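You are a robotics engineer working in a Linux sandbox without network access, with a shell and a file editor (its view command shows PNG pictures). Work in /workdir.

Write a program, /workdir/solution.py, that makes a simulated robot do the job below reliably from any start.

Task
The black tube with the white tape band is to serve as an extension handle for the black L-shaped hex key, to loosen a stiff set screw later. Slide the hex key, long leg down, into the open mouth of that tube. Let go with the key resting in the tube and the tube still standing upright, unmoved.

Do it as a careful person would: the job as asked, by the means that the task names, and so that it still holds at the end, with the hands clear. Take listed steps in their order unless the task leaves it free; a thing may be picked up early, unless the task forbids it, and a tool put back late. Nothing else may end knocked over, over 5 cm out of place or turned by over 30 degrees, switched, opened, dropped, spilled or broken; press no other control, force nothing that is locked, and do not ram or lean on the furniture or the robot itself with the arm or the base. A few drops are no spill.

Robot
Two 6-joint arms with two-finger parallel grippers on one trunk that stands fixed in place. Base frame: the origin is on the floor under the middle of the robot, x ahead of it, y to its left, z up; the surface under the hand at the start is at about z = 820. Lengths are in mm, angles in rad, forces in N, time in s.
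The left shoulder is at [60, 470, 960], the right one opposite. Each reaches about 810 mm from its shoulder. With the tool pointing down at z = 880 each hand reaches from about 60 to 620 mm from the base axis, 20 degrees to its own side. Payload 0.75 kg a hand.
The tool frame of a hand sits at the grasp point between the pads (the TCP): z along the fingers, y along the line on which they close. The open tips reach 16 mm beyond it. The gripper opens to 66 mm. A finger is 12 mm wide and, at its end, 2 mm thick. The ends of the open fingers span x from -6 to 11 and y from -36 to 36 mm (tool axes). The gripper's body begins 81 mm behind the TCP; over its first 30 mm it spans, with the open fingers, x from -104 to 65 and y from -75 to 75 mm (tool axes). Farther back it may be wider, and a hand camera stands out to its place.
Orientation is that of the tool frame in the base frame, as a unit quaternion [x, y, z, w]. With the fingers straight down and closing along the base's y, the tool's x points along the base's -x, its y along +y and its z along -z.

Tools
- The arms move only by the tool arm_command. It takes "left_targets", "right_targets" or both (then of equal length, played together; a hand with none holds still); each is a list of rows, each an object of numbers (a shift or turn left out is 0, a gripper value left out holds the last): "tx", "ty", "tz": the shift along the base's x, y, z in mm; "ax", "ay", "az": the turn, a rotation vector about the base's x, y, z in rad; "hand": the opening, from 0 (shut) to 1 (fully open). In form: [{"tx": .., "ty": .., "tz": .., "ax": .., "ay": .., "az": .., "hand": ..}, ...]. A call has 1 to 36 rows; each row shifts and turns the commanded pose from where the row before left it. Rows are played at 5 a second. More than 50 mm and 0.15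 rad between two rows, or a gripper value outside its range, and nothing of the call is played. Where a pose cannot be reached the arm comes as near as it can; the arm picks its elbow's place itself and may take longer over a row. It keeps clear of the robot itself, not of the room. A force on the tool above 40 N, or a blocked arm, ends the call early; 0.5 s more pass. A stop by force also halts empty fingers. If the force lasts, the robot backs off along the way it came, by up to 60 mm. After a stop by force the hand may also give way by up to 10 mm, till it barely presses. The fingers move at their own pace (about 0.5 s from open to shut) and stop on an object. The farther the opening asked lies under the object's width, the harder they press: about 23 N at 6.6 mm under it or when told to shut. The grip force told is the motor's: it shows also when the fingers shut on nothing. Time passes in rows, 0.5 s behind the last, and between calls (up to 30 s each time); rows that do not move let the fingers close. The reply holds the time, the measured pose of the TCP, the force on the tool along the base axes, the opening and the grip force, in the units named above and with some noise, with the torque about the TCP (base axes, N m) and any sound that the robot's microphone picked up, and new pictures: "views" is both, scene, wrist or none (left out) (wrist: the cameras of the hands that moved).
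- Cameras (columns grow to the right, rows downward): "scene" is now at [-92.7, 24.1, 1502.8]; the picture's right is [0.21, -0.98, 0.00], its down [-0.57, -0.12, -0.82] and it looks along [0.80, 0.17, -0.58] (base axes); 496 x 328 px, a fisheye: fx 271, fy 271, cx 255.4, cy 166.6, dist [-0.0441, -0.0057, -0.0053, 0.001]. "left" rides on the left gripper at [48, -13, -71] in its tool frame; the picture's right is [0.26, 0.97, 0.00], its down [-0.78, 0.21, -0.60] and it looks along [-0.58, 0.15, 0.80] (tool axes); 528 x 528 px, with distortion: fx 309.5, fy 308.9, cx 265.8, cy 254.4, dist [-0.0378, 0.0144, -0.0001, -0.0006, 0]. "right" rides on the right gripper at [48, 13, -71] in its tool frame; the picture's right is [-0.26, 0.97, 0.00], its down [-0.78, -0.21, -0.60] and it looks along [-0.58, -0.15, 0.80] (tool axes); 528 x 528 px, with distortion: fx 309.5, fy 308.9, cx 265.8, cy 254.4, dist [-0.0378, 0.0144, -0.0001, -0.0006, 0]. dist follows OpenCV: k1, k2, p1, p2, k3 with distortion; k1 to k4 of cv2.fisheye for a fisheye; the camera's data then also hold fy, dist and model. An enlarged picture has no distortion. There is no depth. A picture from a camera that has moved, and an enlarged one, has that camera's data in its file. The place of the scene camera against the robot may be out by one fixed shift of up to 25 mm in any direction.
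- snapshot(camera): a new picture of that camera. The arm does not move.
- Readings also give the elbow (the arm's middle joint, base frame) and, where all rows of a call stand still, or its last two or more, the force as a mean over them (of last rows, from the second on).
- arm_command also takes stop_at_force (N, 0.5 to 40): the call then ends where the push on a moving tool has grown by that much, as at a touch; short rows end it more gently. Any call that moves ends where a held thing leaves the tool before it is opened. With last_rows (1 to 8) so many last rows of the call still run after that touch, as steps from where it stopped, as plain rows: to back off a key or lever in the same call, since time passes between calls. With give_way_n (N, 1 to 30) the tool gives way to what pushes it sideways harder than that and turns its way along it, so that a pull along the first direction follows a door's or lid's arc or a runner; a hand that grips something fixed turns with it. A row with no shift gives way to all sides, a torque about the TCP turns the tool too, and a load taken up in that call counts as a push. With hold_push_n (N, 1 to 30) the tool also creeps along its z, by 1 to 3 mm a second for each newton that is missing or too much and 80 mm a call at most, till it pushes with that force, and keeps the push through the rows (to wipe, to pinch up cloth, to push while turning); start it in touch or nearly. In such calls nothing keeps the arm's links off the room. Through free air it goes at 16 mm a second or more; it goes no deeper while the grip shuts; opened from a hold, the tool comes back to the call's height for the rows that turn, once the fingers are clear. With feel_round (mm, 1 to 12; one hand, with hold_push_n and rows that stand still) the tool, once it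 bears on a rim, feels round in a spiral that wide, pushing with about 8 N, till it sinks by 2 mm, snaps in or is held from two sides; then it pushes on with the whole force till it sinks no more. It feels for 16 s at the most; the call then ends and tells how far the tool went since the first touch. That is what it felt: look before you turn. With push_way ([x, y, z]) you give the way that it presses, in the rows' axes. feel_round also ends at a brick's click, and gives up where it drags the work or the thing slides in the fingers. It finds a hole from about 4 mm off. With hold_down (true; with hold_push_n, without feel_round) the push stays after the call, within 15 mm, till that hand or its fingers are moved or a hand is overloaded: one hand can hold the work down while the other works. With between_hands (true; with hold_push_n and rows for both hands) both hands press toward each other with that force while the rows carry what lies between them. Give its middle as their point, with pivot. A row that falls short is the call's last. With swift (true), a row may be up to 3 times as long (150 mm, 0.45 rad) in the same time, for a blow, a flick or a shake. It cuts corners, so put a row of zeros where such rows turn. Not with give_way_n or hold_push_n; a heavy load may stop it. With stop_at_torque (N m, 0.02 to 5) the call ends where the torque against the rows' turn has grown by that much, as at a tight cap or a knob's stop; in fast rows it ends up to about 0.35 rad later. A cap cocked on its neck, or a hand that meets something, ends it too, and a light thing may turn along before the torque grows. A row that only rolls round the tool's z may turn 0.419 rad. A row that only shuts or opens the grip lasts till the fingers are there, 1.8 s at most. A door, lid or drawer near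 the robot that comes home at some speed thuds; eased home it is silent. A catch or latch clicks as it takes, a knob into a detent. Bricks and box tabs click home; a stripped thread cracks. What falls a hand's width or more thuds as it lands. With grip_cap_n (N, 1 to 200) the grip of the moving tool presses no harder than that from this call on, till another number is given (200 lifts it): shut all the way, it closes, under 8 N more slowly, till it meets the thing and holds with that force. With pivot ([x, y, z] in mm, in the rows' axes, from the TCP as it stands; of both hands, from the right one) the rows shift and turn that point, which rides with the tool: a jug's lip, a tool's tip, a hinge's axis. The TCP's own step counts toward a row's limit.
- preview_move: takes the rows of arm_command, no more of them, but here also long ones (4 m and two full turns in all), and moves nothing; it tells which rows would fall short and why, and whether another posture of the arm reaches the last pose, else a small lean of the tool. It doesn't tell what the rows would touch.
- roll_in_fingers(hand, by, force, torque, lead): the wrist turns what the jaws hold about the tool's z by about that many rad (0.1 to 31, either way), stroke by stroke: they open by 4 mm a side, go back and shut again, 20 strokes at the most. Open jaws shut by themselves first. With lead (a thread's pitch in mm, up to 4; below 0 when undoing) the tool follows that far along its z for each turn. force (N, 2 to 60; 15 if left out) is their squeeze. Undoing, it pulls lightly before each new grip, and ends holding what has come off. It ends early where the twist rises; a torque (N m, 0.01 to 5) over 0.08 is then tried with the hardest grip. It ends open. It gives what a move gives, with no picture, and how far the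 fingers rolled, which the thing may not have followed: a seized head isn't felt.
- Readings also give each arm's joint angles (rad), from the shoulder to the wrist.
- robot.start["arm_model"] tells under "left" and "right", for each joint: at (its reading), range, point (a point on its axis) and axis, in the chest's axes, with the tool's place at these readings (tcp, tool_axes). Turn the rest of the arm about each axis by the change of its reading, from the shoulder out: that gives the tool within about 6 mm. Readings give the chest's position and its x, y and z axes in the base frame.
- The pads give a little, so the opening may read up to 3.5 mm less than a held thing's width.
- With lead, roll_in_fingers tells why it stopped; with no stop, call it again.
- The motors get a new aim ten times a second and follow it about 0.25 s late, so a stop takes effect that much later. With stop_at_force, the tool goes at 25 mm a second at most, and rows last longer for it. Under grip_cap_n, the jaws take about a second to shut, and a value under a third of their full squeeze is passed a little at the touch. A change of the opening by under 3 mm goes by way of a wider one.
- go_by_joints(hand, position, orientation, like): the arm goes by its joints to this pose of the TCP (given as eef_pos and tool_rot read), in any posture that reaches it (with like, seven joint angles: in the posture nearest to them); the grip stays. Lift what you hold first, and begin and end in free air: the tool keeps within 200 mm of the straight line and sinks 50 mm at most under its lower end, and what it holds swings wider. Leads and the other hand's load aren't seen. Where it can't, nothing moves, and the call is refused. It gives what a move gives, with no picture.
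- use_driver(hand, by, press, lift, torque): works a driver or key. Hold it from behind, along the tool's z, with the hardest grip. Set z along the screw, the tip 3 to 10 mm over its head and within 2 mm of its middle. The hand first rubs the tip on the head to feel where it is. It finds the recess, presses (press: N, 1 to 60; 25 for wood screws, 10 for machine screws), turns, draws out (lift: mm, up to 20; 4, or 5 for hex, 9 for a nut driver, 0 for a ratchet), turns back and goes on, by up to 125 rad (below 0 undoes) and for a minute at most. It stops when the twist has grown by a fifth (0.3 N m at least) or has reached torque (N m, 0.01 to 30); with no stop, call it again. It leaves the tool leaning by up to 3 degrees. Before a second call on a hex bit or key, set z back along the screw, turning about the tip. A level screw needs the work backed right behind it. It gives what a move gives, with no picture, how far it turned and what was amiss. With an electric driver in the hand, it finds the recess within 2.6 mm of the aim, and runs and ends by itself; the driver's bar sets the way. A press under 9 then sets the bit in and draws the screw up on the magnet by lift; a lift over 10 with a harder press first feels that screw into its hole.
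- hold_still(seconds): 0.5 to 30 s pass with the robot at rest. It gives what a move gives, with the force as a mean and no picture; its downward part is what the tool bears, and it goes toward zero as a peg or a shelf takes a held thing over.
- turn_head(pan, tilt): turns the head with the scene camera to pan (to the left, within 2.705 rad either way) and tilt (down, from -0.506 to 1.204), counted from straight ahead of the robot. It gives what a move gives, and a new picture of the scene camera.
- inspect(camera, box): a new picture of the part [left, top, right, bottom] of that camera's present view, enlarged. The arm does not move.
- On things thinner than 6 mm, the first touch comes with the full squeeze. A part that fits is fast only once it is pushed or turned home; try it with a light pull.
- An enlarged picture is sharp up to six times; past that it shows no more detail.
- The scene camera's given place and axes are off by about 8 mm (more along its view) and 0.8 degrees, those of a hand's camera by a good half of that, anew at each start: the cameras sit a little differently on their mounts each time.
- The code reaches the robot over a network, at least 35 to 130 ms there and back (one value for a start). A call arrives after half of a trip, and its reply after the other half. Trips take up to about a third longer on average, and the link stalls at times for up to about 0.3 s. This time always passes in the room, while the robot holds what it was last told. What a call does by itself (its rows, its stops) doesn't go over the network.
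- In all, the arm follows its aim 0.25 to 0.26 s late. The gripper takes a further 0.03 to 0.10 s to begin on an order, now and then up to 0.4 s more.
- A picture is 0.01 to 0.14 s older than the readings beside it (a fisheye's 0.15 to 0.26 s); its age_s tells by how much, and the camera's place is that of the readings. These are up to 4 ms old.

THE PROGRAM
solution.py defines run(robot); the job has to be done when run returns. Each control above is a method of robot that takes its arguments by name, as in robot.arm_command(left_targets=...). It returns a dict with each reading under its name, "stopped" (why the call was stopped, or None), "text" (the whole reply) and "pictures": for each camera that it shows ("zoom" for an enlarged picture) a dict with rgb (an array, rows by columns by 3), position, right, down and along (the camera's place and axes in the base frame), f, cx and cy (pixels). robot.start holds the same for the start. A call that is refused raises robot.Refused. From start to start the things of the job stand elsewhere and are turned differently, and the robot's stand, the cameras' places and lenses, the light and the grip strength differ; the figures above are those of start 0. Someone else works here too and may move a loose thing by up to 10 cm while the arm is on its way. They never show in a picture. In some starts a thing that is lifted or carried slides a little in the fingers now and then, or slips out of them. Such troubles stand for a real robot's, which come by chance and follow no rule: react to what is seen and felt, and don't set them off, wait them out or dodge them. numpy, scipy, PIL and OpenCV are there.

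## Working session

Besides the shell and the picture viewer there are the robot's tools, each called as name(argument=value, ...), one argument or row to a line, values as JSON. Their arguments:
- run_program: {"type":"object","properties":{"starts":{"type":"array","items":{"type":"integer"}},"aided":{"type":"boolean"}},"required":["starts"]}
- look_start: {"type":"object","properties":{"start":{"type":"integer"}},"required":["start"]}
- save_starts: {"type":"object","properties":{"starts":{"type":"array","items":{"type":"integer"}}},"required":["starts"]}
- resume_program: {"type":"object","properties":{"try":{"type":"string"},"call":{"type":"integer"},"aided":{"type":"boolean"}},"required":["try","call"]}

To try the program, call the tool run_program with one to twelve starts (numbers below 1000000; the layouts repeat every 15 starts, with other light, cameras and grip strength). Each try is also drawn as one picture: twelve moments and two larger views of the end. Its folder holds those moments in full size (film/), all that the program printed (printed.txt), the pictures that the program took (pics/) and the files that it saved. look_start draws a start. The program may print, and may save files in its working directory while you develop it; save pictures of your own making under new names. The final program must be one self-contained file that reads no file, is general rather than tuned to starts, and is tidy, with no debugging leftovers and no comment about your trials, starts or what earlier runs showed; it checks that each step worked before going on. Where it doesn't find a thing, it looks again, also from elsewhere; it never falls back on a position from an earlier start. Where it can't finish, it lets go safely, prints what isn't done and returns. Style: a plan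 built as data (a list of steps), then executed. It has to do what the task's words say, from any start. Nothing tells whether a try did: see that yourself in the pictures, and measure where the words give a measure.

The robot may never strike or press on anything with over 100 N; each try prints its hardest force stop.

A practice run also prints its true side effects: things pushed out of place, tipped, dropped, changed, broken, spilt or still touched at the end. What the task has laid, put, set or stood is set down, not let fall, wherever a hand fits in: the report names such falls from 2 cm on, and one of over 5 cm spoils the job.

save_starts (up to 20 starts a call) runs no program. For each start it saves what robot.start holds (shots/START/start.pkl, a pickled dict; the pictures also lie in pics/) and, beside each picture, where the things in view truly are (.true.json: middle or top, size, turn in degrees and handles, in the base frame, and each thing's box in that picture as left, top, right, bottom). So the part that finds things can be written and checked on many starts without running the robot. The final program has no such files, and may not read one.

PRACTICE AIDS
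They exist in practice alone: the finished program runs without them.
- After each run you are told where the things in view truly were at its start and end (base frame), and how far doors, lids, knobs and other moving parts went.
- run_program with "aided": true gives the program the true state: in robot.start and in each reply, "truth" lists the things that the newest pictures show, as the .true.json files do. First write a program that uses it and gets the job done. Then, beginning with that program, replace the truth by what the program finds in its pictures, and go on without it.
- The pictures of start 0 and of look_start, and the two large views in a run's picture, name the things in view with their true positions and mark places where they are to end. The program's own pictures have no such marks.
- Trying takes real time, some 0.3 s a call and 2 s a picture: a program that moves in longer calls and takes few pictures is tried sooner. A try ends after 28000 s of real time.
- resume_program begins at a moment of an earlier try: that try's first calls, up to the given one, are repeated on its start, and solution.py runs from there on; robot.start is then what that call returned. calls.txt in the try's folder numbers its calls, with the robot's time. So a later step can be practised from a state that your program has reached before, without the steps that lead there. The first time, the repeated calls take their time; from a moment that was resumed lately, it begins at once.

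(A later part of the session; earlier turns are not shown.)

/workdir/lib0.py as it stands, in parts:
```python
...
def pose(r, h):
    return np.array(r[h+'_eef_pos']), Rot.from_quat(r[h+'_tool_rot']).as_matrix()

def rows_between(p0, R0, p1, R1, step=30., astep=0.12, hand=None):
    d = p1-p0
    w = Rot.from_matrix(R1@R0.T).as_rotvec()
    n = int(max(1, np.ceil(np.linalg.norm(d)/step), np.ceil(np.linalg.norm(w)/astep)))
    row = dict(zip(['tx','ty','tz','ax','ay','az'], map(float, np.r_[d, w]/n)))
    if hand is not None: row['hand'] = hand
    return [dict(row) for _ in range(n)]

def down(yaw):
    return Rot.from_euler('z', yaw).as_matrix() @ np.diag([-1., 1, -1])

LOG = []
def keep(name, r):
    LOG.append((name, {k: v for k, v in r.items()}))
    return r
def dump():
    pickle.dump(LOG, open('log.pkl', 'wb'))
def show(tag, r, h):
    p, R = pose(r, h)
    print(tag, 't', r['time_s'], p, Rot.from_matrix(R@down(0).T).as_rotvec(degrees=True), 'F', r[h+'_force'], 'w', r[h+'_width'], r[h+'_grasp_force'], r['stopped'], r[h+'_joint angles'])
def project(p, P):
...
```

```bash
cd /workdir; cat > mont.py <<'EOF'
import sys,cv2,numpy as np,os
def mont(files,out,cols=4,size=500,gamma=1.0):
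    ims=[]
    for f in files:
        im=cv2.imread(f) if isinstance(f,str) else f
        s=size/max(im.shape[:2])
        im=cv2.resize(im,None,fx=s,fy=s,interpolation=cv2.INTER_AREA if s<1 else cv2.INTER_CUBIC)
        im=(255*(im/255.)**gamma).astype('uint8')
        c=np.zeros((size,size,3),'uint8'); c[:im.shape[0],:im.shape[1]]=im[:size,:size]
        if isinstance(f,str): cv2.putText(c,os.path.basename(f),(5,20),0,.6,(0,0,255),2)
        ims.append(c)
    while len(ims)%cols: ims.append(ims[0]*0)
    cv2.imwrite(out,np.vstack([np.hstack(ims[i:i+cols]) for i in range(0,len(ims),cols)]))
if __name__=='__main__':
    mont(sys.argv[4:],'tmp/m.png',int(sys.argv[1]),int(sys.argv[2]),float(sys.argv[3]))
EOF
cd runs/002_start0/pics; python3 /workdir/mont.py 1 1 1 001_zoom.png 2>/dev/null; cd /workdir; python3 mont.py 4 500 0.75 runs/002_start0/pics/0*_zoom.png runs/002_start0/pics/0[34]*_left.png
```

```text
(no output)
```

View /workdir/tmp/m.png

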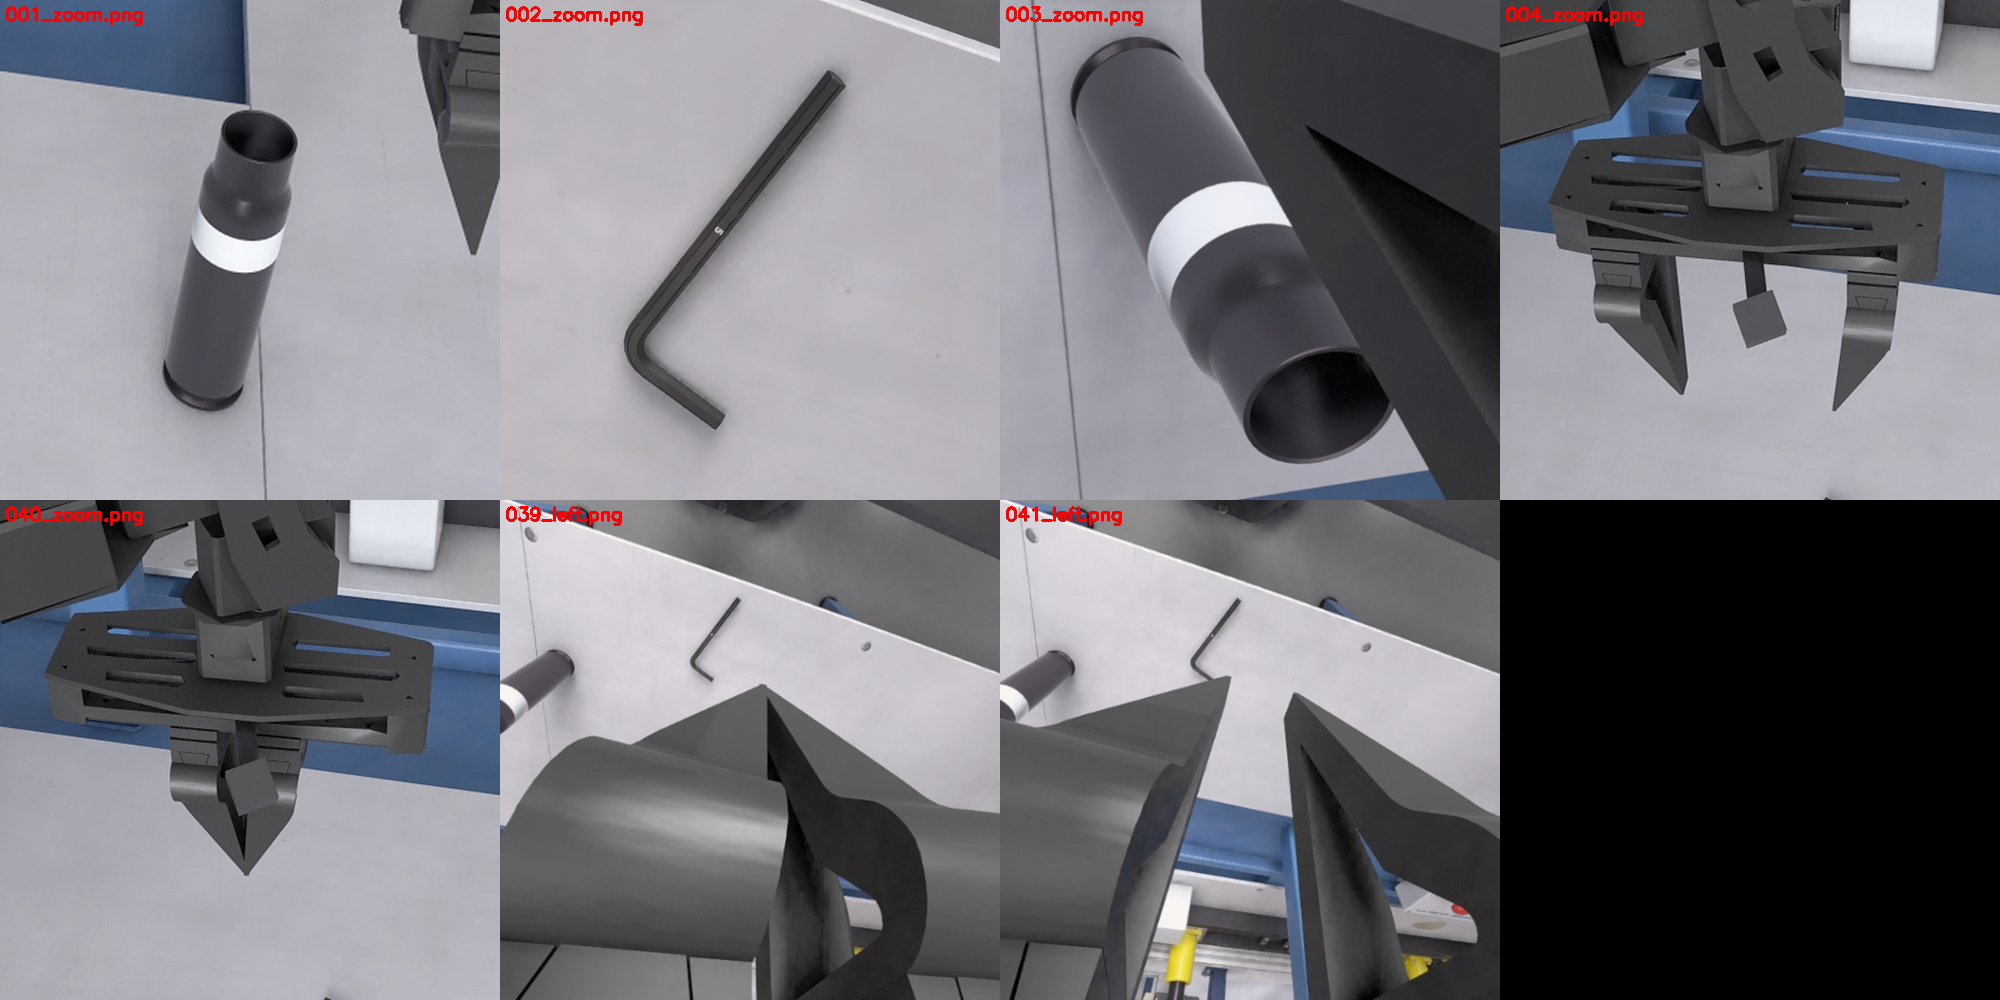

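View /workdir/runs/002_start0/film.png

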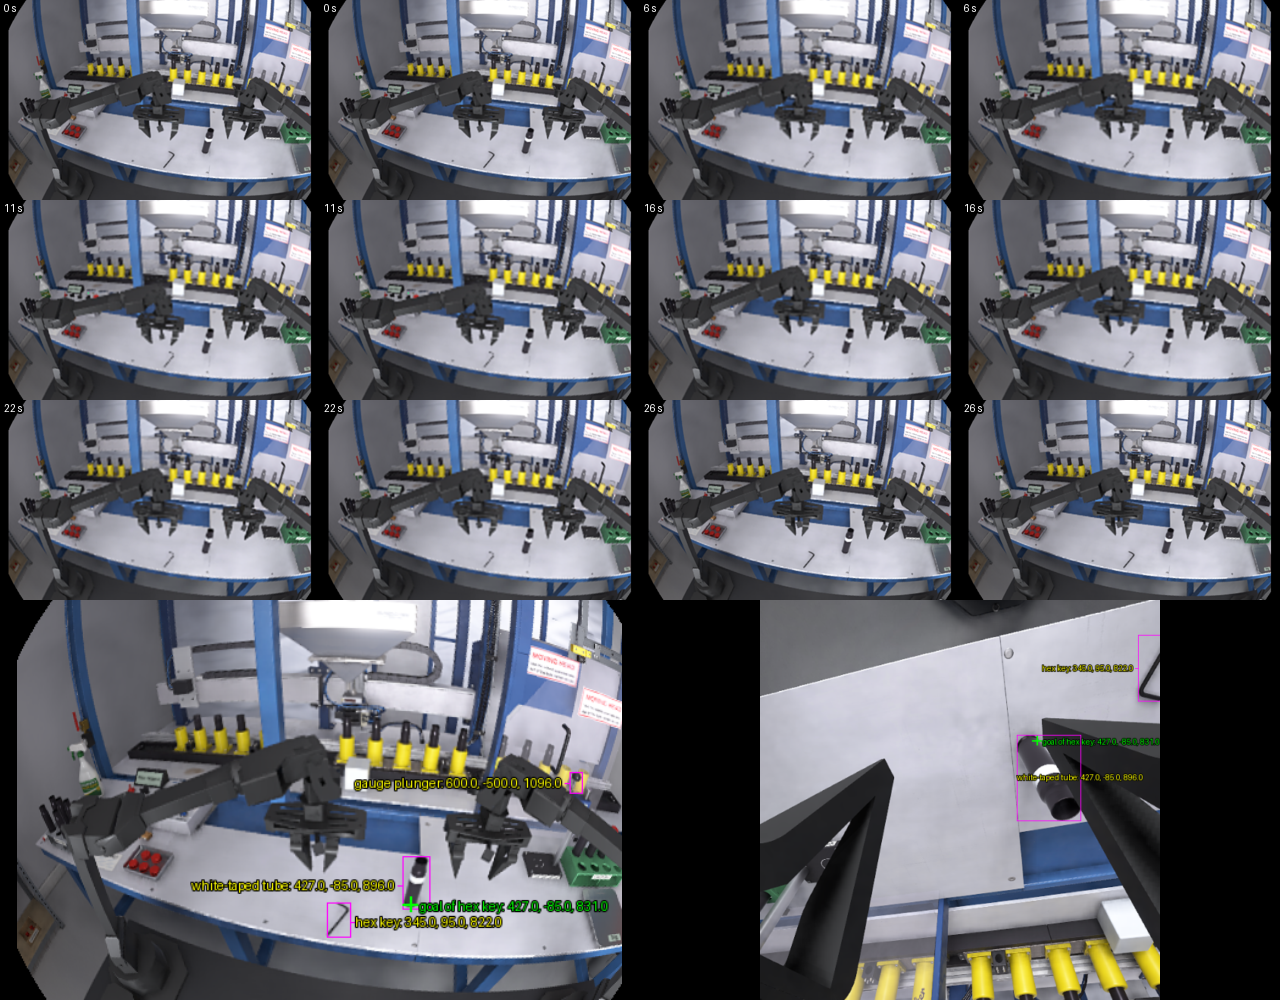

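```bash
cd /workdir; cat > kin.py <<'EOF'
def rz(a):
    c, s = np.cos(a), np.sin(a)
    return np.array([[c, -s, 0], [s, c, 0], [0, 0, 1.]])
def ry(a):
    c, s = np.cos(a), np.sin(a)
    return np.array([[c, 0, s], [0, 1., 0], [-s, 0, c]])
def rx(a):
    c, s = np.cos(a), np.sin(a)
    return np.array([[1., 0, 0], [0, c, -s], [0, s, c]])
def wrap(a):
    return (a+np.pi) % (2*np.pi)-np.pi
J6 = [0, 1, 3, 4, 5, 6]
class Kin:
    def __init__(self, start, hand):
        m = start['arm_model'][hand]
        pt, at = np.array(m['point']), np.array(m['at'])
        self.s = float(np.sign(m['axis'][0][2]))
        self.base = pt[1]+np.array(start['chest position']).round()
        up = pt[3]-pt[1]
        self.l1 = np.linalg.norm(up)
        self.a1 = np.arctan2(np.hypot(up[0], up[1])*np.sign(up@rz(self.s*at[0])[:, 0]), up[2])-at[1]
        self.l2 = np.linalg.norm(pt[5]-pt[3])
        self.l3 = np.linalg.norm(np.array(m['tcp'])-pt[5])
        self.lim = np.array(m['range'])[J6]
    def chain(self, q):
        A = rz(self.s*q[0])
        elbow = self.base+A@ry(q[1]+self.a1)[:, 2]*self.l1
        B = A@ry(q[1]+q[2])
        wrist = elbow+B[:, 2]*self.l2
        R = B@rz(self.s*q[3])@ry(q[4])@rz(self.s*q[5])
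        return elbow, wrist, wrist+R[:, 2]*self.l3, R
    def fk(self, q):
        return self.chain(q)[2:]
    def ik(self, p, R, flip=False):
        w = p-R[:, 2]*self.l3-self.base
        r, d = np.hypot(w[0], w[1]), np.linalg.norm(w)
        c = (d*d-self.l1**2-self.l2**2)/(2*self.l1*self.l2)
        if abs(c) > 1: return None
        bend = np.arccos(c)
        q1 = np.arctan2(w[1], w[0])
        q2 = np.arctan2(r, w[2])-np.arctan2(self.l2*np.sin(bend), self.l1+self.l2*c)-self.a1
        q3 = bend+self.a1
        M = (rz(q1)@ry(q2+q3)).T@R
        q4, q5, q6 = np.arctan2(M[1, 2], M[0, 2]), np.arccos(np.clip(M[2, 2], -1, 1)), np.arctan2(M[2, 1], -M[2, 0])
        if flip: q4, q5, q6 = wrap(q4+np.pi), -q5, wrap(q6+np.pi)
        return np.array([self.s*q1, q2, q3, self.s*q4, q5, self.s*q6])
    def jac(self, q):
        p, R = self.fk(q)
        J = np.zeros((6, 6))
        for j in range(6):
            p2, R2 = self.fk(q+1e-5*np.eye(6)[j])
            J[:, j] = np.r_[p2-p, Rot.from_matrix(R2@R.T).as_rotvec()]/1e-5
        return J
def joints(r, h):
    return np.array(r[h+'_joint angles'])[J6]
EOF
cat > t.py <<'EOF'
exec(open('lib0.py').read()); exec(open('kin.py').read())
for s in range(20):
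    d=pickle.load(open(f'shots/{s}/start.pkl','rb'))
    for h in ['left','right']:
        k=Kin(d,h); p,R=k.fk(joints(d,h)); p0,R0=pose(d,h)
        print(s,h,k.base,round(k.l1,1),round(k.l2,1),round(k.l3,1),round(k.a1,4),p-p0,Rot.from_matrix(R@R0.T).as_rotvec(degrees=True),(k.ik(p0,R0)-joints(d,h))*1000)
EOF
python3 t.py
cat > e2.py <<'EOF'
def run(robot):
    r = robot.start; h='left'
    k = Kin(r, h)
    p, R = pose(r, h)
    def cmd(p1, R1, n=None, **kw):
        nonlocal p, R
        rows = rows_between(p, R, p1, R1)
        r = robot.arm_command(left_targets=rows+[{}]*(n or 0), **kw)
        p, R = p1, R1
        return r
    for P, RR in [(np.array([330, 200, 950.]), down(0)), (np.array([420, 100, 1060.]), rz(-0.8)@ry(np.pi/2+.4)@rz(np.pi/2))]:
        r = cmd(P, RR)
        q0 = k.ik(P, RR)
        print(q0, joints(r, h))
        for j in range(6):
            for a in [.05, 0, -.05, -.04, -.03, -.02, -.01, 0, 0, .01, .02, 0]:
                q = q0.copy(); q[j] += a
                r = cmd(*k.fk(q))
                qm = joints(r, h)
                tau = k.jac(qm).T@np.r_[np.array(r[h+'_force'])/1000, r[h+'_moment']]
                print(j, a, ((qm-q0)*1000).round(), tau)
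                LOG.append((q, qm, tau))
    r = keep('v', robot.snapshot(camera='right'))
    r = keep('v', robot.snapshot(camera='scene'))
    dump()
EOF
cat lib0.py kin.py e2.py > solution.py
```

```text
0 left [ 60. 470. 960.] 305.9 300.0 199.7 0.1961 [ 0.5  -0.18 -0.03] [0.06 0.07 0.  ] [ 1.08 -2.63  3.6  -0.55 -2.45  1.  ]
0 right [  60. -470.  960.] 305.9 300.0 199.8 0.1959 [ 0.37 -0.23 -0.2 ] [-0.07 -0.05 -0.01] [ 0.34 -0.43 -0.09  1.5   0.11  0.29]
1 left [ 60. 470. 960.] 305.9 300.0 199.7 0.1958 [0.05 0.13 0.37] [ 0.04  0.02 -0.  ] [ 0.2  -0.42  1.82  0.13 -2.15  0.22]
1 right [  60. -470.  960.] 305.9 299.9 199.8 0.196 [-0.04 -0.18 -0.38] [-0.14  0.13  0.06] [ 0.3  -1.93  1.55 -0.24 -3.03  1.31]
2 left [ 60. 470. 960.] 305.9 300.0 199.8 0.196 [0.13 0.29 0.6 ] [-0.01 -0.07 -0.11] [ 0.3   0.83  1.    0.9  -0.96  2.41]
2 right [  60. -470.  960.] 305.8 300.0 199.7 0.196 [-0.33 -0.16  0.1 ] [-0.    0.16  0.12] [ 0.63  0.01  0.33 -2.45 -1.81  2.59]
3 left [ 60. 470. 960.] 305.9 300.0 199.8 0.196 [ 0.2   0.29 -0.08] [ 0.19 -0.05  0.01] [-0.54 -1.05  1.13  2.79 -2.04 -0.44]
3 right [  60. -470.  960.] 305.9 299.9 199.7 0.1961 [ 0.41 -0.63  0.02] [-0.09  0.02 -0.13] [ 1.21  0.23 -0.32  0.38 -1.5  -0.99]
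4 left [ 60. 470. 960.] 305.8 300.0 199.7 0.1961 [-0.64 -0.03 -0.01] [-0.02  0.13 -0.12] [-0.19  0.58 -0.81 -1.53 -1.53  1.83]
4 right [  60. -470.  960.] 305.8 300.0 199.8 0.1958 [-0.55  0.16 -0.19] [-0.02  0.13  0.  ] [-0.44 -0.44  0.04 -1.65 -1.21 -0.44]
5 left [ 60. 470. 960.] 305.8 300.0 199.7 0.196 [0.05 0.17 0.2 ] [-0.06  0.03 -0.01] [ 1.18 -0.22  0.94 -1.2  -0.96  1.23]
5 right [  60. -470.  960.] 305.8 300.0 199.7 0.1959 [ 0.31 -0.14  0.31] [ 0.    0.03 -0.06] [ 0.81 -1.88  4.68 -0.52 -2.98 -0.36]
6 left [ 60. 470. 960.] 305.8 300.0 199.8 0.196 [-0.07 -0.28  0.01] [ 0.06 -0.01 -0.  ] [-0.81 -1.38  2.19  0.79 -1.62 -0.76]
6 right [  60. -470.  960.] 305.9 300.0 199.7 0.1959 [-0.45  0.27  0.28] [-0.    0.08  0.11] [-0.82 -0.27  1.28 -0.9  -2.13  1.12]
7 left [ 60. 470. 960.] 305.9 300.0 199.8 0.196 [-0.05  0.01 -0.17] [-0.01 -0.04 -0.06] [-0.25  0.55 -1.22  0.32  1.26  0.76]
7 right [  60. -470.  960.] 305.8 300.0 199.8 0.1959 [-0.45  0.17  0.05] [-0.05  0.02  0.11] [-0.94 -0.94  1.82  0.07 -1.87  1.08]
8 left [ 60. 470. 960.] 305.8 300.0 199.7 0.196 [ 0.31  0.04 -0.43] [-0.01  0.09  0.06] [ 1.18 -1.47  0.41 -1.09 -0.08  0.15]
8 right [  60. -470.  960.] 305.9 300.0 199.7 0.1959 [-0.25  0.63 -0.25] [-0.05 -0.    0.11] [-1.32 -2.36  2.85  0.45 -1.25  0.74]
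9 left [ 60. 470. 960.] 305.8 300.0 199.7 0.196 [-0.17 -0.33  0.06] [-0.16  0.01 -0.11] [ 0.11  0.95 -0.95 -1.97  2.1   1.71]
9 right [  60. -470.  960.] 305.8 300.0 199.7 0.1959 [-0.07 -0.12 -0.36] [-0.16  0.13  0.11] [ 0.24 -1.95  1.56 -0.52 -3.08  2.19]
10 left [ 60. 470. 960.] 305.9 300.0 199.7 0.1961 [ 0.02  0.07 -0.35] [ 0.14  0.14 -0.11] [ 0.32 -2.3   2.05 -0.36 -3.16  2.35]
10 right [  60. -470.  960.] 305.8 300.0 199.7 0.1959 [-0.42  0.32 -0.03] [-0.09 -0.07  0.1 ] [-1.98 -0.31  0.37  1.93 -0.47  0.02]
11 left [ 60. 470. 960.] 305.8 300.1 199.7 0.1959 [ 0.07  0.26 -0.22] [0.09 0.1  0.06] [ 0.72 -1.17  0.9  -0.4  -2.15 -0.25]
11 right [  60. -470.  960.] 305.8 299.9 199.7 0.1962 [ 0.33  0.25 -0.38] [ 0.   -0.03  0.11] [ 0.18 -1.22  0.65  0.44  0.82  2.23]
12 left [ 60. 470. 960.] 305.8 300.0 199.7 0.196 [ 0.33  0.25 -0.4 ] [ 0.07  0.09 -0.11] [ 1.07 -1.63  1.31 -0.55 -1.67  3.04]
12 right [  60. -470.  960.] 305.8 300.0 199.7 0.196 [ 0.07 -0.32  0.29] [ 0.1   0.02 -0.05] [ 1.67  0.65  0.12 -1.63 -0.25  0.68]
13 left [ 60. 470. 960.] 305.9 300.0 199.8 0.1961 [-0.07 -0.48 -0.41] [-0.03  0.12 -0.11] [ 0.01 -1.62  0.72 -1.86  0.01  1.82]
13 right [  60. -470.  960.] 305.8 300.0 199.8 0.196 [-0.09  0.01 -0.4 ] [0.05 0.16 0.06] [ 0.96 -0.61 -0.36 -2.69 -0.04  1.94]
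14 left [ 60. 470. 960.] 305.8 300.0 199.7 0.196 [0.36 0.32 0.46] [-0.02 -0.08 -0.  ] [ 1.17  0.37  1.12  0.3  -0.05  1.17]
14 right [  60. -470.  960.] 305.9 299.9 199.7 0.196 [-0.68  0.15 -0.34] [-0.08  0.1   0.08] [-0.97 -1.34  1.3  -1.01 -2.04 -0.06]
15 left [ 60. 470. 960.] 305.8 300.1 199.7 0.1959 [ 0.15 -0.51  0.13] [-0.02  0.1  -0.06] [ 0.22 -2.49  4.09 -1.48 -2.43  1.17]
15 right [  60. -470.  960.] 305.8 300.0 199.7 0.196 [-0.34  0.07 -0.44] [-0.1   0.15  0.06] [-0.4  -1.54  0.72 -0.55 -2.28  0.63]
16 left [ 60. 470. 960.] 305.8 300.0 199.7 0.196 [-0.58 -0.12 -0.31] [ 0.03  0.07 -0.06] [-0.95  0.01 -1.07 -0.84  0.04 -0.02]
16 right [  60. -470.  960.] 305.9 300.0 199.8 0.1959 [-0.26 -0.12 -0.14] [-0.1   0.09 -0.  ] [-0.22 -0.83  0.75 -0.2  -2.33 -0.23]
17 left [ 60. 470. 960.] 305.9 300.1 199.7 0.1958 [-0.01  0.01  0.02] [-0.02 -0.01  0.05] [ 0.15  0.3  -0.29 -0.25  0.35 -0.73]
17 right [  60. -470.  960.] 305.9 300.0 199.7 0.1959 [ 0.08  0.34 -0.19] [0.08 0.11 0.01] [ 0.68 -1.49  1.88 -2.36 -0.38  0.64]
18 left [ 60. 470. 960.] 305.9 300.0 199.8 0.1959 [ 0.13  0.45 -0.64] [ 0.1   0.16 -0.06] [ 1.23 -1.85  0.24 -0.15 -1.69  2.32]
18 right [  60. -470.  960.] 305.8 300.1 199.8 0.1959 [-0.15  0.16 -0.3 ] [-0.04  0.06  0.01] [-0.25 -0.98  0.48 -0.51 -0.69 -0.09]
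19 left [ 60. 470. 960.] 305.8 300.0 199.8 0.1959 [-0.12  0.5   0.25] [-0.06  0.01  0.06] [ 1.51  1.28 -0.85 -0.97 -0.22  0.54]
19 right [  60. -470.  960.] 305.8 300.0 199.7 0.1959 [-0.37  0.09 -0.63] [-0.1   0.13  0.11] [-0.38 -1.72  0.78 -0.85 -1.83  1.53]
```

run_program(
  starts=[6],
  aided=true,
)

```text
start 6: the program ran to its end; ended at 124 s after 148 calls; force stops 0; side effects: none; picture: runs/003_start6/film.png
truly, at the start (base frame, mm): hex key middle [294.0, 21.0, 822.0], turned 57.0 degrees; short tube top [465.0, -178.0, 831.0], turned 142.0 degrees; white-taped tube middle [465.0, -178.0, 896.0], turned 142.0 degrees; gauge plunger middle [550.0, -500.0, 1096.0], slid to -0.0 (shut 0.0, open 45.0)
truly, at the end (base frame, mm): hex key middle [294.0, 21.0, 822.0], turned 57.0 degrees; short tube top [465.0, -178.0, 831.0], turned 142.0 degrees; white-taped tube middle [465.0, -178.0, 896.0], turned 142.0 degrees; gauge plunger middle [550.0, -500.0, 1096.0], slid to -0.0 (shut 0.0, open 45.0)
truly, parts that move: gauge plunger slides from 0 (shut) to 45 (open) mm: -0 at the start, -0 to -0 on the way, -0 at the end
-2967.] [-0.01  0.42 -0.27  0.07  0.19  0.07]
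3 0 [    6.     7.   -21. -3286.    29. -2967.] [-0.67  0.48 -0.24  0.05  0.24  0.07]
3 0.01 [    6.     7.   -21. -3286.    29. -2957.] [-0.09  1.18  0.2   0.04 -0.07  0.04]
3 0.02 [    6.     7.   -21. -3286.    29. -2946.] [-0.68  0.91 -0.06 -0.1  -0.13 -0.08]
3 0 [    6.     7.   -21. -3293.    29. -2955.] [-0.02  0.55 -0.57  0.12 -0.09  0.12]
4 0.05 [    4.     6.   -23. -3319.    -1. -2936.] [0.1  1.96 2.74 0.06 1.35 0.06]
4 0 [    6.     6.   -23. -3349.    22. -2905.] [-0.66  0.97  0.74  0.05  0.1   0.06]
4 -0.05 [    6.     6.   -23. -3223.    78. -3029.] [-0.49  1.14  1.31  0.07  0.27  0.08]
4 -0.04 [    6.     6.   -23. -3209.    78. -3042.] [ 0.46  1.24  1.43 -0.02  0.55 -0.05]
4 -0.03 [    6.     6.   -23. -3228.    67. -3025.] [ 0.21 -0.23 -0.75 -0.05 -0.04 -0.05]
4 -0.02 [    6.     6.   -23. -3240.    60. -3015.] [-0.3   1.3   1.19  0.09  0.8   0.1 ]
4 -0.01 [    6.     6.   -23. -3244.    52. -3013.] [ 0.02  0.97  0.32 -0.05  0.4  -0.05]
4 0 [    4.     6.   -23. -3235.    39. -3018.] [ 0.77  0.58  0.65 -0.05  0.52 -0.07]
4 0 [    4.     6.   -23. -3230.    34. -3023.] [ 0.39  0.28  0.57 -0.06  0.41 -0.07]
4 0.01 [    4.     6.   -23. -3232.    31. -3023.] [ 0.13  0.05 -0.19  0.1   0.2   0.1 ]
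4 0.02 [    4.     6.   -25. -3233.    24. -3025.] [ 0.02  1.13  1.27 -0.1   0.76 -0.1 ]
4 0 [    4.     6.   -25. -3204.    29. -3051.] [-0.13  1.57  0.74 -0.07 -0.01 -0.07]
5 0.05 [    4.     6.   -25. -3172.    34. -3035.] [-0.3   1.48  1.63 -0.08  0.38 -0.07]
5 0 [    4.     6.   -25. -3200.    41. -3048.] [0.42 2.15 2.99 0.02 1.04 0.  ]
5 -0.05 [    4.     6.   -25. -3179.    39. -3118.] [-0.3   0.53  0.48  0.14  0.48  0.14]
5 -0.04 [    4.     6.   -25. -3174.    39. -3125.] [ 0.2   1.37  1.77 -0.08  0.74 -0.09]
5 -0.03 [    4.     6.   -26. -3181.    39. -3105.] [-0.21  1.91  2.64 -0.12  0.83 -0.12]
5 -0.02 [    4.     6.   -26. -3174.    41. -3105.] [ 0.07  1.83  2.47 -0.15  0.71 -0.16]
5 -0.01 [    4.     6.   -26. -3167.    41. -3105.] [ 0.13  2.5   2.87 -0.14  0.86 -0.15]
5 0 [    4.     6.   -26. -3164.    41. -3102.] [ 0.19  1.16  1.18 -0.14  0.36 -0.15]
5 0 [    4.     6.   -26. -3164.    41. -3102.] [ 0.37  1.69  1.47 -0.13  0.46 -0.14]
5 0.01 [    4.     4.   -28. -3146.    41. -3098.] [ 0.09  0.71  0.6  -0.09  0.52 -0.09]
5 0.02 [    4.     4.   -28. -3150.    41. -3081.] [-0.47  1.25  0.91  0.05  0.24  0.06]
5 0 [    4.     4.   -28. -3179.    39. -3067.] [0.07 0.73 0.05 0.15 0.1  0.14]
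```

```bash
cd /workdir; cat $(ls -d runs/*|tail -1)/printed.txt
```

```text
[ 0.79  0.13  1.78 -0.    1.23  0.79] [0.79 0.15 1.77 0.   1.24 0.79]
0 0.05 [42. 10.  1.  5.  7. -7.] [-0.38 -0.32 -4.71 -0.19 -2.74  0.01]
0 0 [ 2.  8.  2.  3.  5. -1.] [ 0.18 -0.1  -4.59  0.26 -2.71  0.02]
0 -0.05 [-47.   8.   4.   2.   5.  -0.] [ 0.22  0.64 -2.05  0.18 -1.47  0.04]
0 -0.04 [-43.   8.   4.   2.   5.  -0.] [-0.34  1.82  0.51 -0.12 -0.61  0.04]
0 -0.03 [-35.   7.   4.   2.   5.  -0.] [-0.38  1.39 -0.97 -0.17 -1.34 -0.01]
0 -0.02 [-24.   7.   4.   2.   5.  -0.] [-0.05  1.38 -1.43 -0.01 -1.64 -0.01]
0 -0.01 [-15.   7.   4.   2.   5.  -0.] [-0.36  0.53 -2.56 -0.14 -1.71  0.01]
0 0 [-3.  7.  4.  2.  5. -0.] [-0.36  0.76 -2.03 -0.08 -1.52  0.02]
0 0 [-3.  7.  4.  2.  5. -0.] [-0.21  0.49 -2.28  0.03 -1.55 -0.  ]
0 0.01 [6. 7. 4. 2. 5. 2.] [-0.4   1.41 -0.77 -0.09 -1.01 -0.02]
0 0.02 [16.  5.  4.  2.  5.  2.] [-0.3   1.51  0.55 -0.15 -0.6   0.02]
0 0 [ 4.  5.  4.  2.  5. -0.] [-0.03  0.52 -2.4   0.16 -1.63  0.09]
1 0.05 [-0. 22.  4.  3.  4. -5.] [ 0.23 -1.96 -1.45  0.03  0.34  0.01]
1 0 [-1. 12.  4.  3.  4. -5.] [ 0.19  0.6  -2.76  0.08 -2.25  0.02]
1 -0.05 [ -1. -39.   4.   3.   4.  -5.] [-0.1   0.77 -2.6  -0.05 -2.04 -0.01]
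1 -0.04 [ -1. -40.   4.   3.   4.  -5.] [ 0.11  0.91 -0.47 -0.11 -0.99 -0.06]
1 -0.03 [ -0. -40.   4.   3.   5.  -5.] [-0.4   0.69  1.12 -0.16  0.14 -0.03]
1 -0.02 [ -0. -40.   4.   3.   5.  -5.] [ 0.12  0.39  2.1  -0.04  1.17  0.04]
1 -0.01 [ -0. -30.   4.   3.   5.  -5.] [-0.    0.24  2.7  -0.03  1.48 -0.02]
1 0 [ -0. -21.   2.   3.   5.  -5.] [-0.15  0.15  2.92 -0.06  1.71  0.02]
1 0 [ -0. -21.   2.   3.   5.  -5.] [-0.02 -0.06  2.46  0.04  1.52  0.02]
1 0.01 [ -0. -13.   2.   3.   5.  -5.] [ 0.19 -0.21  2.31  0.1   1.57 -0.  ]
1 0.02 [-0. -6.  2.  3.  5. -5.] [-0.11 -0.93  0.56 -0.07  0.81 -0.02]
1 0 [-0. -6.  2.  3. 11. -5.] [-0.3   1.18  2.43 -0.07  0.81  0.01]
2 0.05 [-0. -6. 44.  3.  9. -5.] [ 0.09 -1.04 -3.39  0.04 -1.39 -0.02]
2 0 [-0. -6. 13.  3.  9. -5.] [-0.12  1.71  2.96 -0.1   1.29 -0.01]
2 -0.05 [ -0.  -6. -43.   2.   9.  -5.] [-0.15  1.87  3.96 -0.03  1.6  -0.01]
2 -0.04 [ -0.  -6. -46.   2.   9.  -5.] [ 0.08 -0.22 -0.85  0.08 -0.48 -0.02]
2 -0.03 [ -0.  -6. -34.   3.   7.  -5.] [ 0.23 -1.56 -3.43  0.   -1.22 -0.01]
2 -0.02 [ -0.  -6. -24.   3.   5.  -5.] [ 0.02 -1.45 -3.63 -0.11 -1.43 -0.05]
2 -0.01 [ -0.  -6. -11.   5.   5.  -5.] [ 0.31 -1.47 -3.6   0.11 -1.52 -0.02]
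2 0 [-0. -6. -4.  2.  5. -3.] [-0.53 -1.25 -3.13 -0.11 -1.61  0.01]
2 0 [-0. -6. -4.  2.  5. -3.] [-0.32 -0.99 -3.12 -0.07 -1.75 -0.01]
2 0.01 [-0. -6.  6.  3.  5. -3.] [ 0.15 -1.07 -2.9  -0.06 -1.23 -0.02]
2 0.02 [-0. -6. 13.  3.  7. -3.] [-0.36 -1.17 -2.29 -0.12 -1.33  0.01]
2 0 [-0. -6.  4.  3.  7. -3.] [ 0.3   1.65  4.05  0.05  1.62 -0.  ]
3 0.05 [-1. -6.  2. 51.  7. -3.] [0.47 0.58 1.02 0.15 0.59 0.04]
3 0 [-1. -6.  2.  9.  7.  4.] [0.23 1.2  3.12 0.22 1.58 0.02]
3 -0.05 [ -1.  -6.   1. -40.   9.  -0.] [-0.33  1.17  1.85  0.03  0.67  0.06]
3 -0.04 [ -1.  -6.   1. -37.   9.  -0.] [ 0.05  0.32  0.52 -0.06  0.23  0.02]
3 -0.03 [ -1.  -6.   1. -30.   9.  -1.] [-0.03  0.91  1.61 -0.09  0.64 -0.02]
3 -0.02 [ -1.  -6.   1. -23.   9.  -1.] [ 0.01 -0.04 -0.5  -0.19 -0.25 -0.06]
3 -0.01 [ -1.  -6.   1. -14.   7.  -1.] [-0.17  0.31 -0.08 -0.25 -0.13 -0.04]
3 0 [-1. -6.  1. -3.  7. -1.] [ 0.05  0.24  0.07 -0.08 -0.03 -0.05]
3 0 [-1. -7.  1. -2.  7. -1.] [ 0.21  0.28 -0.31 -0.02 -0.3  -0.05]
3 0.01 [-0. -7.  1.  5.  7. -1.] [-0.03 -0.02 -0.45 -0.18 -0.24 -0.03]
3 0.02 [-0. -7.  1. 12.  7.  6.] [-0.43 -0.55 -1.59 -0.36 -0.48 -0.06]
3 0 [-0. -7.  1.  5.  7. -0.] [ 0.22  0.1  -1.36  0.26 -0.93  0.04]
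4 0.05 [-1. -7.  1.  3. 53. -0.] [ 0.54  1.02  1.68  0.27  0.25 -0.01]
4 0 [-1. -7.  1.  3. 16. -0.] [ 0.03  0.77  1.38 -0.01  0.89  0.02]
4 -0.05 [ -1.  -7.   1.   3. -31.  -0.] [ 0.08  0.93  1.65 -0.03  1.03 -0.  ]
4 -0.04 [ -1.  -7.   1.   3. -33.  -0.] [ 0.2   0.76  1.63  0.13  0.51 -0.01]
4 -0.03 [ -1.  -7.   1.   3. -26.  -0.] [-0.22  0.63  0.36 -0.23 -0.43 -0.01]
4 -0.02 [ -3.  -7.   1.   2. -19.  -1.] [-0.12 -0.48 -1.78  0.07 -1.37 -0.01]
4 -0.01 [ -3.  -7.   1.   2. -16.  -1.] [ 0.34 -1.02 -3.35  0.06 -2.15 -0.01]
4 0 [-3. -7.  1.  2. -0. -1.] [ 0.1   0.16 -0.09  0.07 -0.51 -0.02]
4 0 [-3. -7.  1.  2. -0. -1.] [-0.16 -0.14 -1.   -0.08 -0.9  -0.03]
4 0.01 [-1. -7.  1.  2. 16. -0.] [ 0.01  1.02  3.14 -0.01  1.29 -0.01]
4 0.02 [-1. -7.  1.  2. 19. -0.] [ 0.23 -0.07  0.47 -0.01 -0.03 -0.04]
4 0 [-1. -7.  1.  2. 16. -0.] [-0.19  0.72  1.71 -0.21  1.19 -0.05]
5 0.05 [-1. -7.  1.  2. 12. 39.] [ 0.26  0.5   0.78 -0.01  0.66 -0.05]
5 0 [-1. -7.  1.  3. 12. -0.] [0.28 1.42 3.07 0.07 1.28 0.02]
5 -0.05 [ -1.  -7.  -1.   3.  12. -47.] [-0.23  1.2   3.63 -0.06  1.58  0.04]
5 -0.04 [ -1.  -7.  -1.   3.  14. -41.] [-0.02  0.77  2.03  0.05  0.88 -0.03]
5 -0.03 [ -1.  -7.  -1.   3.  14. -35.] [-0.34  1.17  3.75 -0.18  1.78 -0.04]
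5 -0.02 [ -1.  -7.  -3.   3.  14. -28.] [-0.11  1.22  3.35 -0.01  1.5  -0.02]
5 -0.01 [ -1.  -7.  -3.   3.  14. -14.] [-0.27 -0.16  0.59 -0.11  0.62 -0.05]
5 0 [-1. -7. -3.  2. 14. -5.] [-0.39  0.14  0.86 -0.14  0.69  0.01]
5 0 [-1. -7. -3.  2. 14. -5.] [ 0.25  0.02  0.82  0.18  0.68 -0.01]
5 0.01 [-1. -7. -3.  2. 14.  6.] [-0.56  0.28  0.97 -0.24  0.68  0.  ]
5 0.02 [-1. -7. -3.  2. 14. 14.] [-0.13 -0.49 -0.54  0.02  0.08  0.  ]
5 0 [-1. -7. -3.  2. 14.  2.] [-0.22 -0.3  -0.31 -0.06  0.14  0.03]
[ 0.8  -0.    2.    3.08  0.02  1.63] [ 0.81  0.    1.97 -0.34  0.05 -1.2 ]
0 0.05 [   53.     4.   -21. -3394.    32. -2854.] [-0.96  0.43  2.3  -0.02  1.01 -0.02]
0 0 [    7.     4.   -23. -3298.    32. -2952.] [-0.06  0.72  3.01 -0.08  0.98 -0.09]
0 -0.05 [  -42.     4.   -23. -3251.    29. -3001.] [ 0.48 -0.01  0.75 -0.08  0.11 -0.09]
0 -0.04 [  -38.     4.   -23. -3321.    31. -2933.] [ 0.03 -0.4  -0.18  0.03  0.22  0.03]
0 -0.03 [  -26.     4.   -25. -3335.    29. -2913.] [-0.53 -0.16  0.47  0.04  0.14  0.05]
0 -0.02 [  -15.     4.   -25. -3366.    34. -2884.] [-0.92  0.7   1.31  0.05  0.35  0.06]
0 -0.01 [   -7.     4.   -25. -3362.    34. -2884.] [-0.78  0.18  0.46  0.06  0.31  0.07]
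0 0 [    2.     4.   -25. -3385.    27. -2866.] [ 0.73 -0.66 -2.06 -0.09 -0.59 -0.09]
0 0 [    4.     4.   -25. -3385.    27. -2866.] [ 1.05 -0.4  -1.63 -0.08 -0.48 -0.09]
0 0.01 [   16.     4.   -25. -3431.    31. -2821.] [-0.96  0.47  0.46  0.06  0.08  0.07]
0 0.02 [   23.     4.   -25. -3336.    31. -2917.] [ 0.01  0.43  0.25 -0.08  0.13 -0.08]
0 0 [    7.     4.   -25. -3263.    32. -2985.] [ 0.04  0.72  0.78 -0.1   0.3  -0.1 ]
1 0.05 [    6.    37.   -25. -3253.    32. -3004.] [ 0.08 -1.13  0.73 -0.1   0.24 -0.1 ]
1 0 [    4.    27.   -25. -3326.    32. -2924.] [-0.9   3.03  0.59  0.04  0.32  0.05]
1 -0.05 [    4.   -24.   -25. -3342.    32. -2913.] [-0.2   2.7  -0.12 -0.11  0.13 -0.1 ]
1 -0.04 [    4.   -24.   -25. -3317.    29. -2936.] [-0.28  2.41  1.4  -0.07  0.34 -0.07]
1 -0.03 [    4.   -24.   -25. -3305.    32. -2948.] [-0.17  0.86  1.06 -0.08  0.18 -0.08]
1 -0.02 [    4.   -24.   -25. -3291.    31. -2964.] [-0.19 -0.52  0.67 -0.08  0.09 -0.08]
1 -0.01 [    4.   -19.   -25. -3279.    29. -2973.] [ 0.49 -2.13 -0.8  -0.04 -0.12 -0.04]
1 0 [    4.   -10.   -25. -3266.    34. -2985.] [ 0.14 -0.61  1.64 -0.06  0.6  -0.07]
1 0 [    4.   -10.   -25. -3266.    34. -2985.] [ 0.05 -1.17  1.13 -0.09  0.41 -0.1 ]
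1 0.01 [    4.    -3.   -25. -3273.    36. -2981.] [ 0.01 -1.39 -0.03 -0.07  0.02 -0.07]
1 0.02 [    4.     9.   -25. -3270.    32. -2981.] [ 0.26 -1.54 -0.09 -0.12  0.11 -0.12]
1 0 [    4.     9.   -25. -3261.    34. -2988.] [ 0.35  0.9  -0.79 -0.01 -0.2  -0.01]
2 0.05 [    6.     9.    21. -3336.    31. -2915.] [-0.17  0.47 -2.15  0.05 -0.72  0.06]
2 0 [    7.     9.   -14. -3361.    31. -2887.] [-0.97  2.61  3.41  0.06  1.18  0.05]
2 -0.05 [    7.     9.   -66. -3362.    36. -2884.] [-0.88  2.5   3.57 -0.05  1.26 -0.05]
2 -0.04 [    7.     9.   -70. -3392.    34. -2854.] [ 0.01 -0.61 -2.07  0.08 -0.51  0.09]
2 -0.03 [    7.     9.   -61. -3411.    34. -2840.] [ 0.73 -0.35 -3.11  0.05 -1.04  0.05]
2 -0.02 [    7.     9.   -52. -3399.    36. -2849.] [ 0.98  0.7  -2.08 -0.08 -1.23 -0.09]
2 -0.01 [    7.     9.   -40. -3415.    32. -2838.] [ 0.37  0.25 -2.26  0.02 -1.01  0.03]
2 0 [    7.     9.   -32. -3415.    32. -2838.] [ 0.64  0.37 -2.44 -0.12 -1.21 -0.11]
2 0 [    7.     7.   -30. -3415.    32. -2838.] [ 0.85 -0.05 -2.61 -0.05 -1.27 -0.05]
2 0.01 [    7.     7.   -25. -3410.    34. -2842.] [ 0.53  0.33 -2.16 -0.1  -1.13 -0.09]
2 0.02 [    7.     7.   -12. -3411.    34. -2840.] [ 0.59  0.18 -2.45  0.01 -1.02  0.02]
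2 0 [    7.     7.   -19. -3394.    34. -2854.] [-0.7   1.64  3.29 -0.07  1.33 -0.07]
3 0.05 [    7.     7.   -19. -3336.    34. -2866.] [-0.44  2.49  3.34 -0.06  1.18 -0.06]
3 0 [    7.     7.   -19. -3359.    32. -2884.] [-0.14  0.74 -0.06  0.13  0.28  0.14]
3 -0.05 [    7.     7.   -19. -3342.    32. -2953.] [-0.06  1.19  1.54 -0.06  0.74 -0.06]
3 -0.04 [    7.     7.   -21. -3340.    32. -2955.] [-0.55  1.23  1.63 -0.09  0.83 -0.09]
3 -0.03 [    7.     7.   -21. -3319.    32. -2967.] [-1.39  2.19  3.55 -0.05  1.26 -0.04]
3 -0.02 [    7.     7.   -21. -3342.    34. -2934.] [-0.63  1.22  1.34  0.07  0.74  0.08]
3 -0.01 [    7.     7.   -21. -3301.    31. -2962.] [-0.09  1.6   1.27 -0.07  0.29 -0.07]
3 0 [    6.     7.   -21. -3286.    29. -2967.] [-0.01  0.42 -0.27  0.07  0.19  0.07]
3 0 [    6.     7.   -21. -3286.    29. -2967.] [-0.67  0.48 -0.24  0.05  0.24  0.07]
3 0.01 [    6.     7.   -21. -3286.    29. -2957.] [-0.09  1.18  0.2   0.04 -0.07  0.04]
3 0.02 [    6.     7.   -21. -3286.    29. -2946.] [-0.68  0.91 -0.06 -0.1  -0.13 -0.08]
3 0 [    6.     7.   -21. -3293.    29. -2955.] [-0.02  0.55 -0.57  0.12 -0.09  0.12]
4 0.05 [    4.     6.   -23. -3319.    -1. -2936.] [0.1  1.96 2.74 0.06 1.35 0.06]
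4 0 [    6.     6.   -23. -3349.    22. -2905.] [-0.66  0.97  0.74  0.05  0.1   0.06]
4 -0.05 [    6.     6.   -23. -3223.    78. -3029.] [-0.49  1.14  1.31  0.07  0.27  0.08]
4 -0.04 [    6.     6.   -23. -3209.    78. -3042.] [ 0.46  1.24  1.43 -0.02  0.55 -0.05]
4 -0.03 [    6.     6.   -23. -3228.    67. -3025.] [ 0.21 -0.23 -0.75 -0.05 -0.04 -0.05]
4 -0.02 [    6.     6.   -23. -3240.    60. -3015.] [-0.3   1.3   1.19  0.09  0.8   0.1 ]
4 -0.01 [    6.     6.   -23. -3244.    52. -3013.] [ 0.02  0.97  0.32 -0.05  0.4  -0.05]
4 0 [    4.     6.   -23. -3235.    39. -3018.] [ 0.77  0.58  0.65 -0.05  0.52 -0.07]
4 0 [    4.     6.   -23. -3230.    34. -3023.] [ 0.39  0.28  0.57 -0.06  0.41 -0.07]
4 0.01 [    4.     6.   -23. -3232.    31. -3023.] [ 0.13  0.05 -0.19  0.1   0.2   0.1 ]
4 0.02 [    4.     6.   -25. -3233.    24. -3025.] [ 0.02  1.13  1.27 -0.1   0.76 -0.1 ]
4 0 [    4.     6.   -25. -3204.    29. -3051.] [-0.13  1.57  0.74 -0.07 -0.01 -0.07]
5 0.05 [    4.     6.   -25. -3172.    34. -3035.] [-0.3   1.48  1.63 -0.08  0.38 -0.07]
5 0 [    4.     6.   -25. -3200.    41. -3048.] [0.42 2.15 2.99 0.02 1.04 0.  ]
5 -0.05 [    4.     6.   -25. -3179.    39. -3118.] [-0.3   0.53  0.48  0.14  0.48  0.14]
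5 -0.04 [    4.     6.   -25. -3174.    39. -3125.] [ 0.2   1.37  1.77 -0.08  0.74 -0.09]
5 -0.03 [    4.     6.   -26. -3181.    39. -3105.] [-0.21  1.91  2.64 -0.12  0.83 -0.12]
5 -0.02 [    4.     6.   -26. -3174.    41. -3105.] [ 0.07  1.83  2.47 -0.15  0.71 -0.16]
5 -0.01 [    4.     6.   -26. -3167.    41. -3105.] [ 0.13  2.5   2.87 -0.14  0.86 -0.15]
5 0 [    4.     6.   -26. -3164.    41. -3102.] [ 0.19  1.16  1.18 -0.14  0.36 -0.15]
5 0 [    4.     6.   -26. -3164.    41. -3102.] [ 0.37  1.69  1.47 -0.13  0.46 -0.14]
5 0.01 [    4.     4.   -28. -3146.    41. -3098.] [ 0.09  0.71  0.6  -0.09  0.52 -0.09]
5 0.02 [    4.     4.   -28. -3150.    41. -3081.] [-0.47  1.25  0.91  0.05  0.24  0.06]
5 0 [    4.     4.   -28. -3179.    39. -3067.] [0.07 0.73 0.05 0.15 0.1  0.14]
```

```bash
cd /workdir; cat > e3.py <<'EOF'
def run(robot):
    r = robot.start
    K = {h: Kin(r, h) for h in ('left', 'right')}
    C = {h: pose(r, h) for h in K}
    def cmd(h, p1, R1, hand=None, **kw):
        rows = rows_between(*C[h], p1, R1, hand=hand)
        for i in range(0, len(rows), 36):
            r = robot.arm_command(**{h+'_targets': rows[i:i+36]}, **kw)
        C[h] = (np.array(p1, float), R1)
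        show('cmd', r, h)
        return r
    def zoom(P, half, cam='scene'):
        uv = project(pics[cam], P)[0]
        return keep('zoom', robot.inspect(camera=cam, box=[int(uv[0]-half), int(uv[1]-half), int(uv[0]+half), int(uv[1]+half)]))
    r = keep('head', robot.turn_head(pan=0, tilt=0.75)); pics = r['pictures']
    cmd('right', np.array([250, -380, 1060.]), down(0))
    for yaw in [-0.8, -1.57, -3.0]:
        for y in np.linspace(0, yaw, 3)[1:] if yaw == -0.8 else [yaw]:
            r = cmd('left', np.array([300, 200, 950.]), down(y))
        keep('pose', r)
        zoom([300, 200, 1050], 60)
    r = cmd('left', np.array([300, 200, 950.]), down(-1.57))
    for hand in [1, .5, .3, .15, 0]:
        r = keep('w', cmd('left', np.array([300, 200, 950.]), down(-1.57), hand=hand, views='wrist')); pics.update(r['pictures'])
        if hand in (1, .3):
            keep('zoom', robot.inspect(camera='left', box=[130, 120, 410, 400]))
    zoom([300, 200, 980], 25)
    r = cmd('left', np.array([200, 470, 1000.]), down(-1.57))
    keep('s', robot.snapshot(camera='scene'))
    keep('zoom', robot.inspect(camera='scene', box=[120, 10, 400, 290]))
    keep('zoom', robot.inspect(camera='scene', box=[100, 60, 260, 220]))
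    keep('zoom', robot.inspect(camera='scene', box=[250, 60, 410, 220]))
    dump()
EOF
cat lib0.py kin.py e3.py > solution.py
```

```text
(no output)
```

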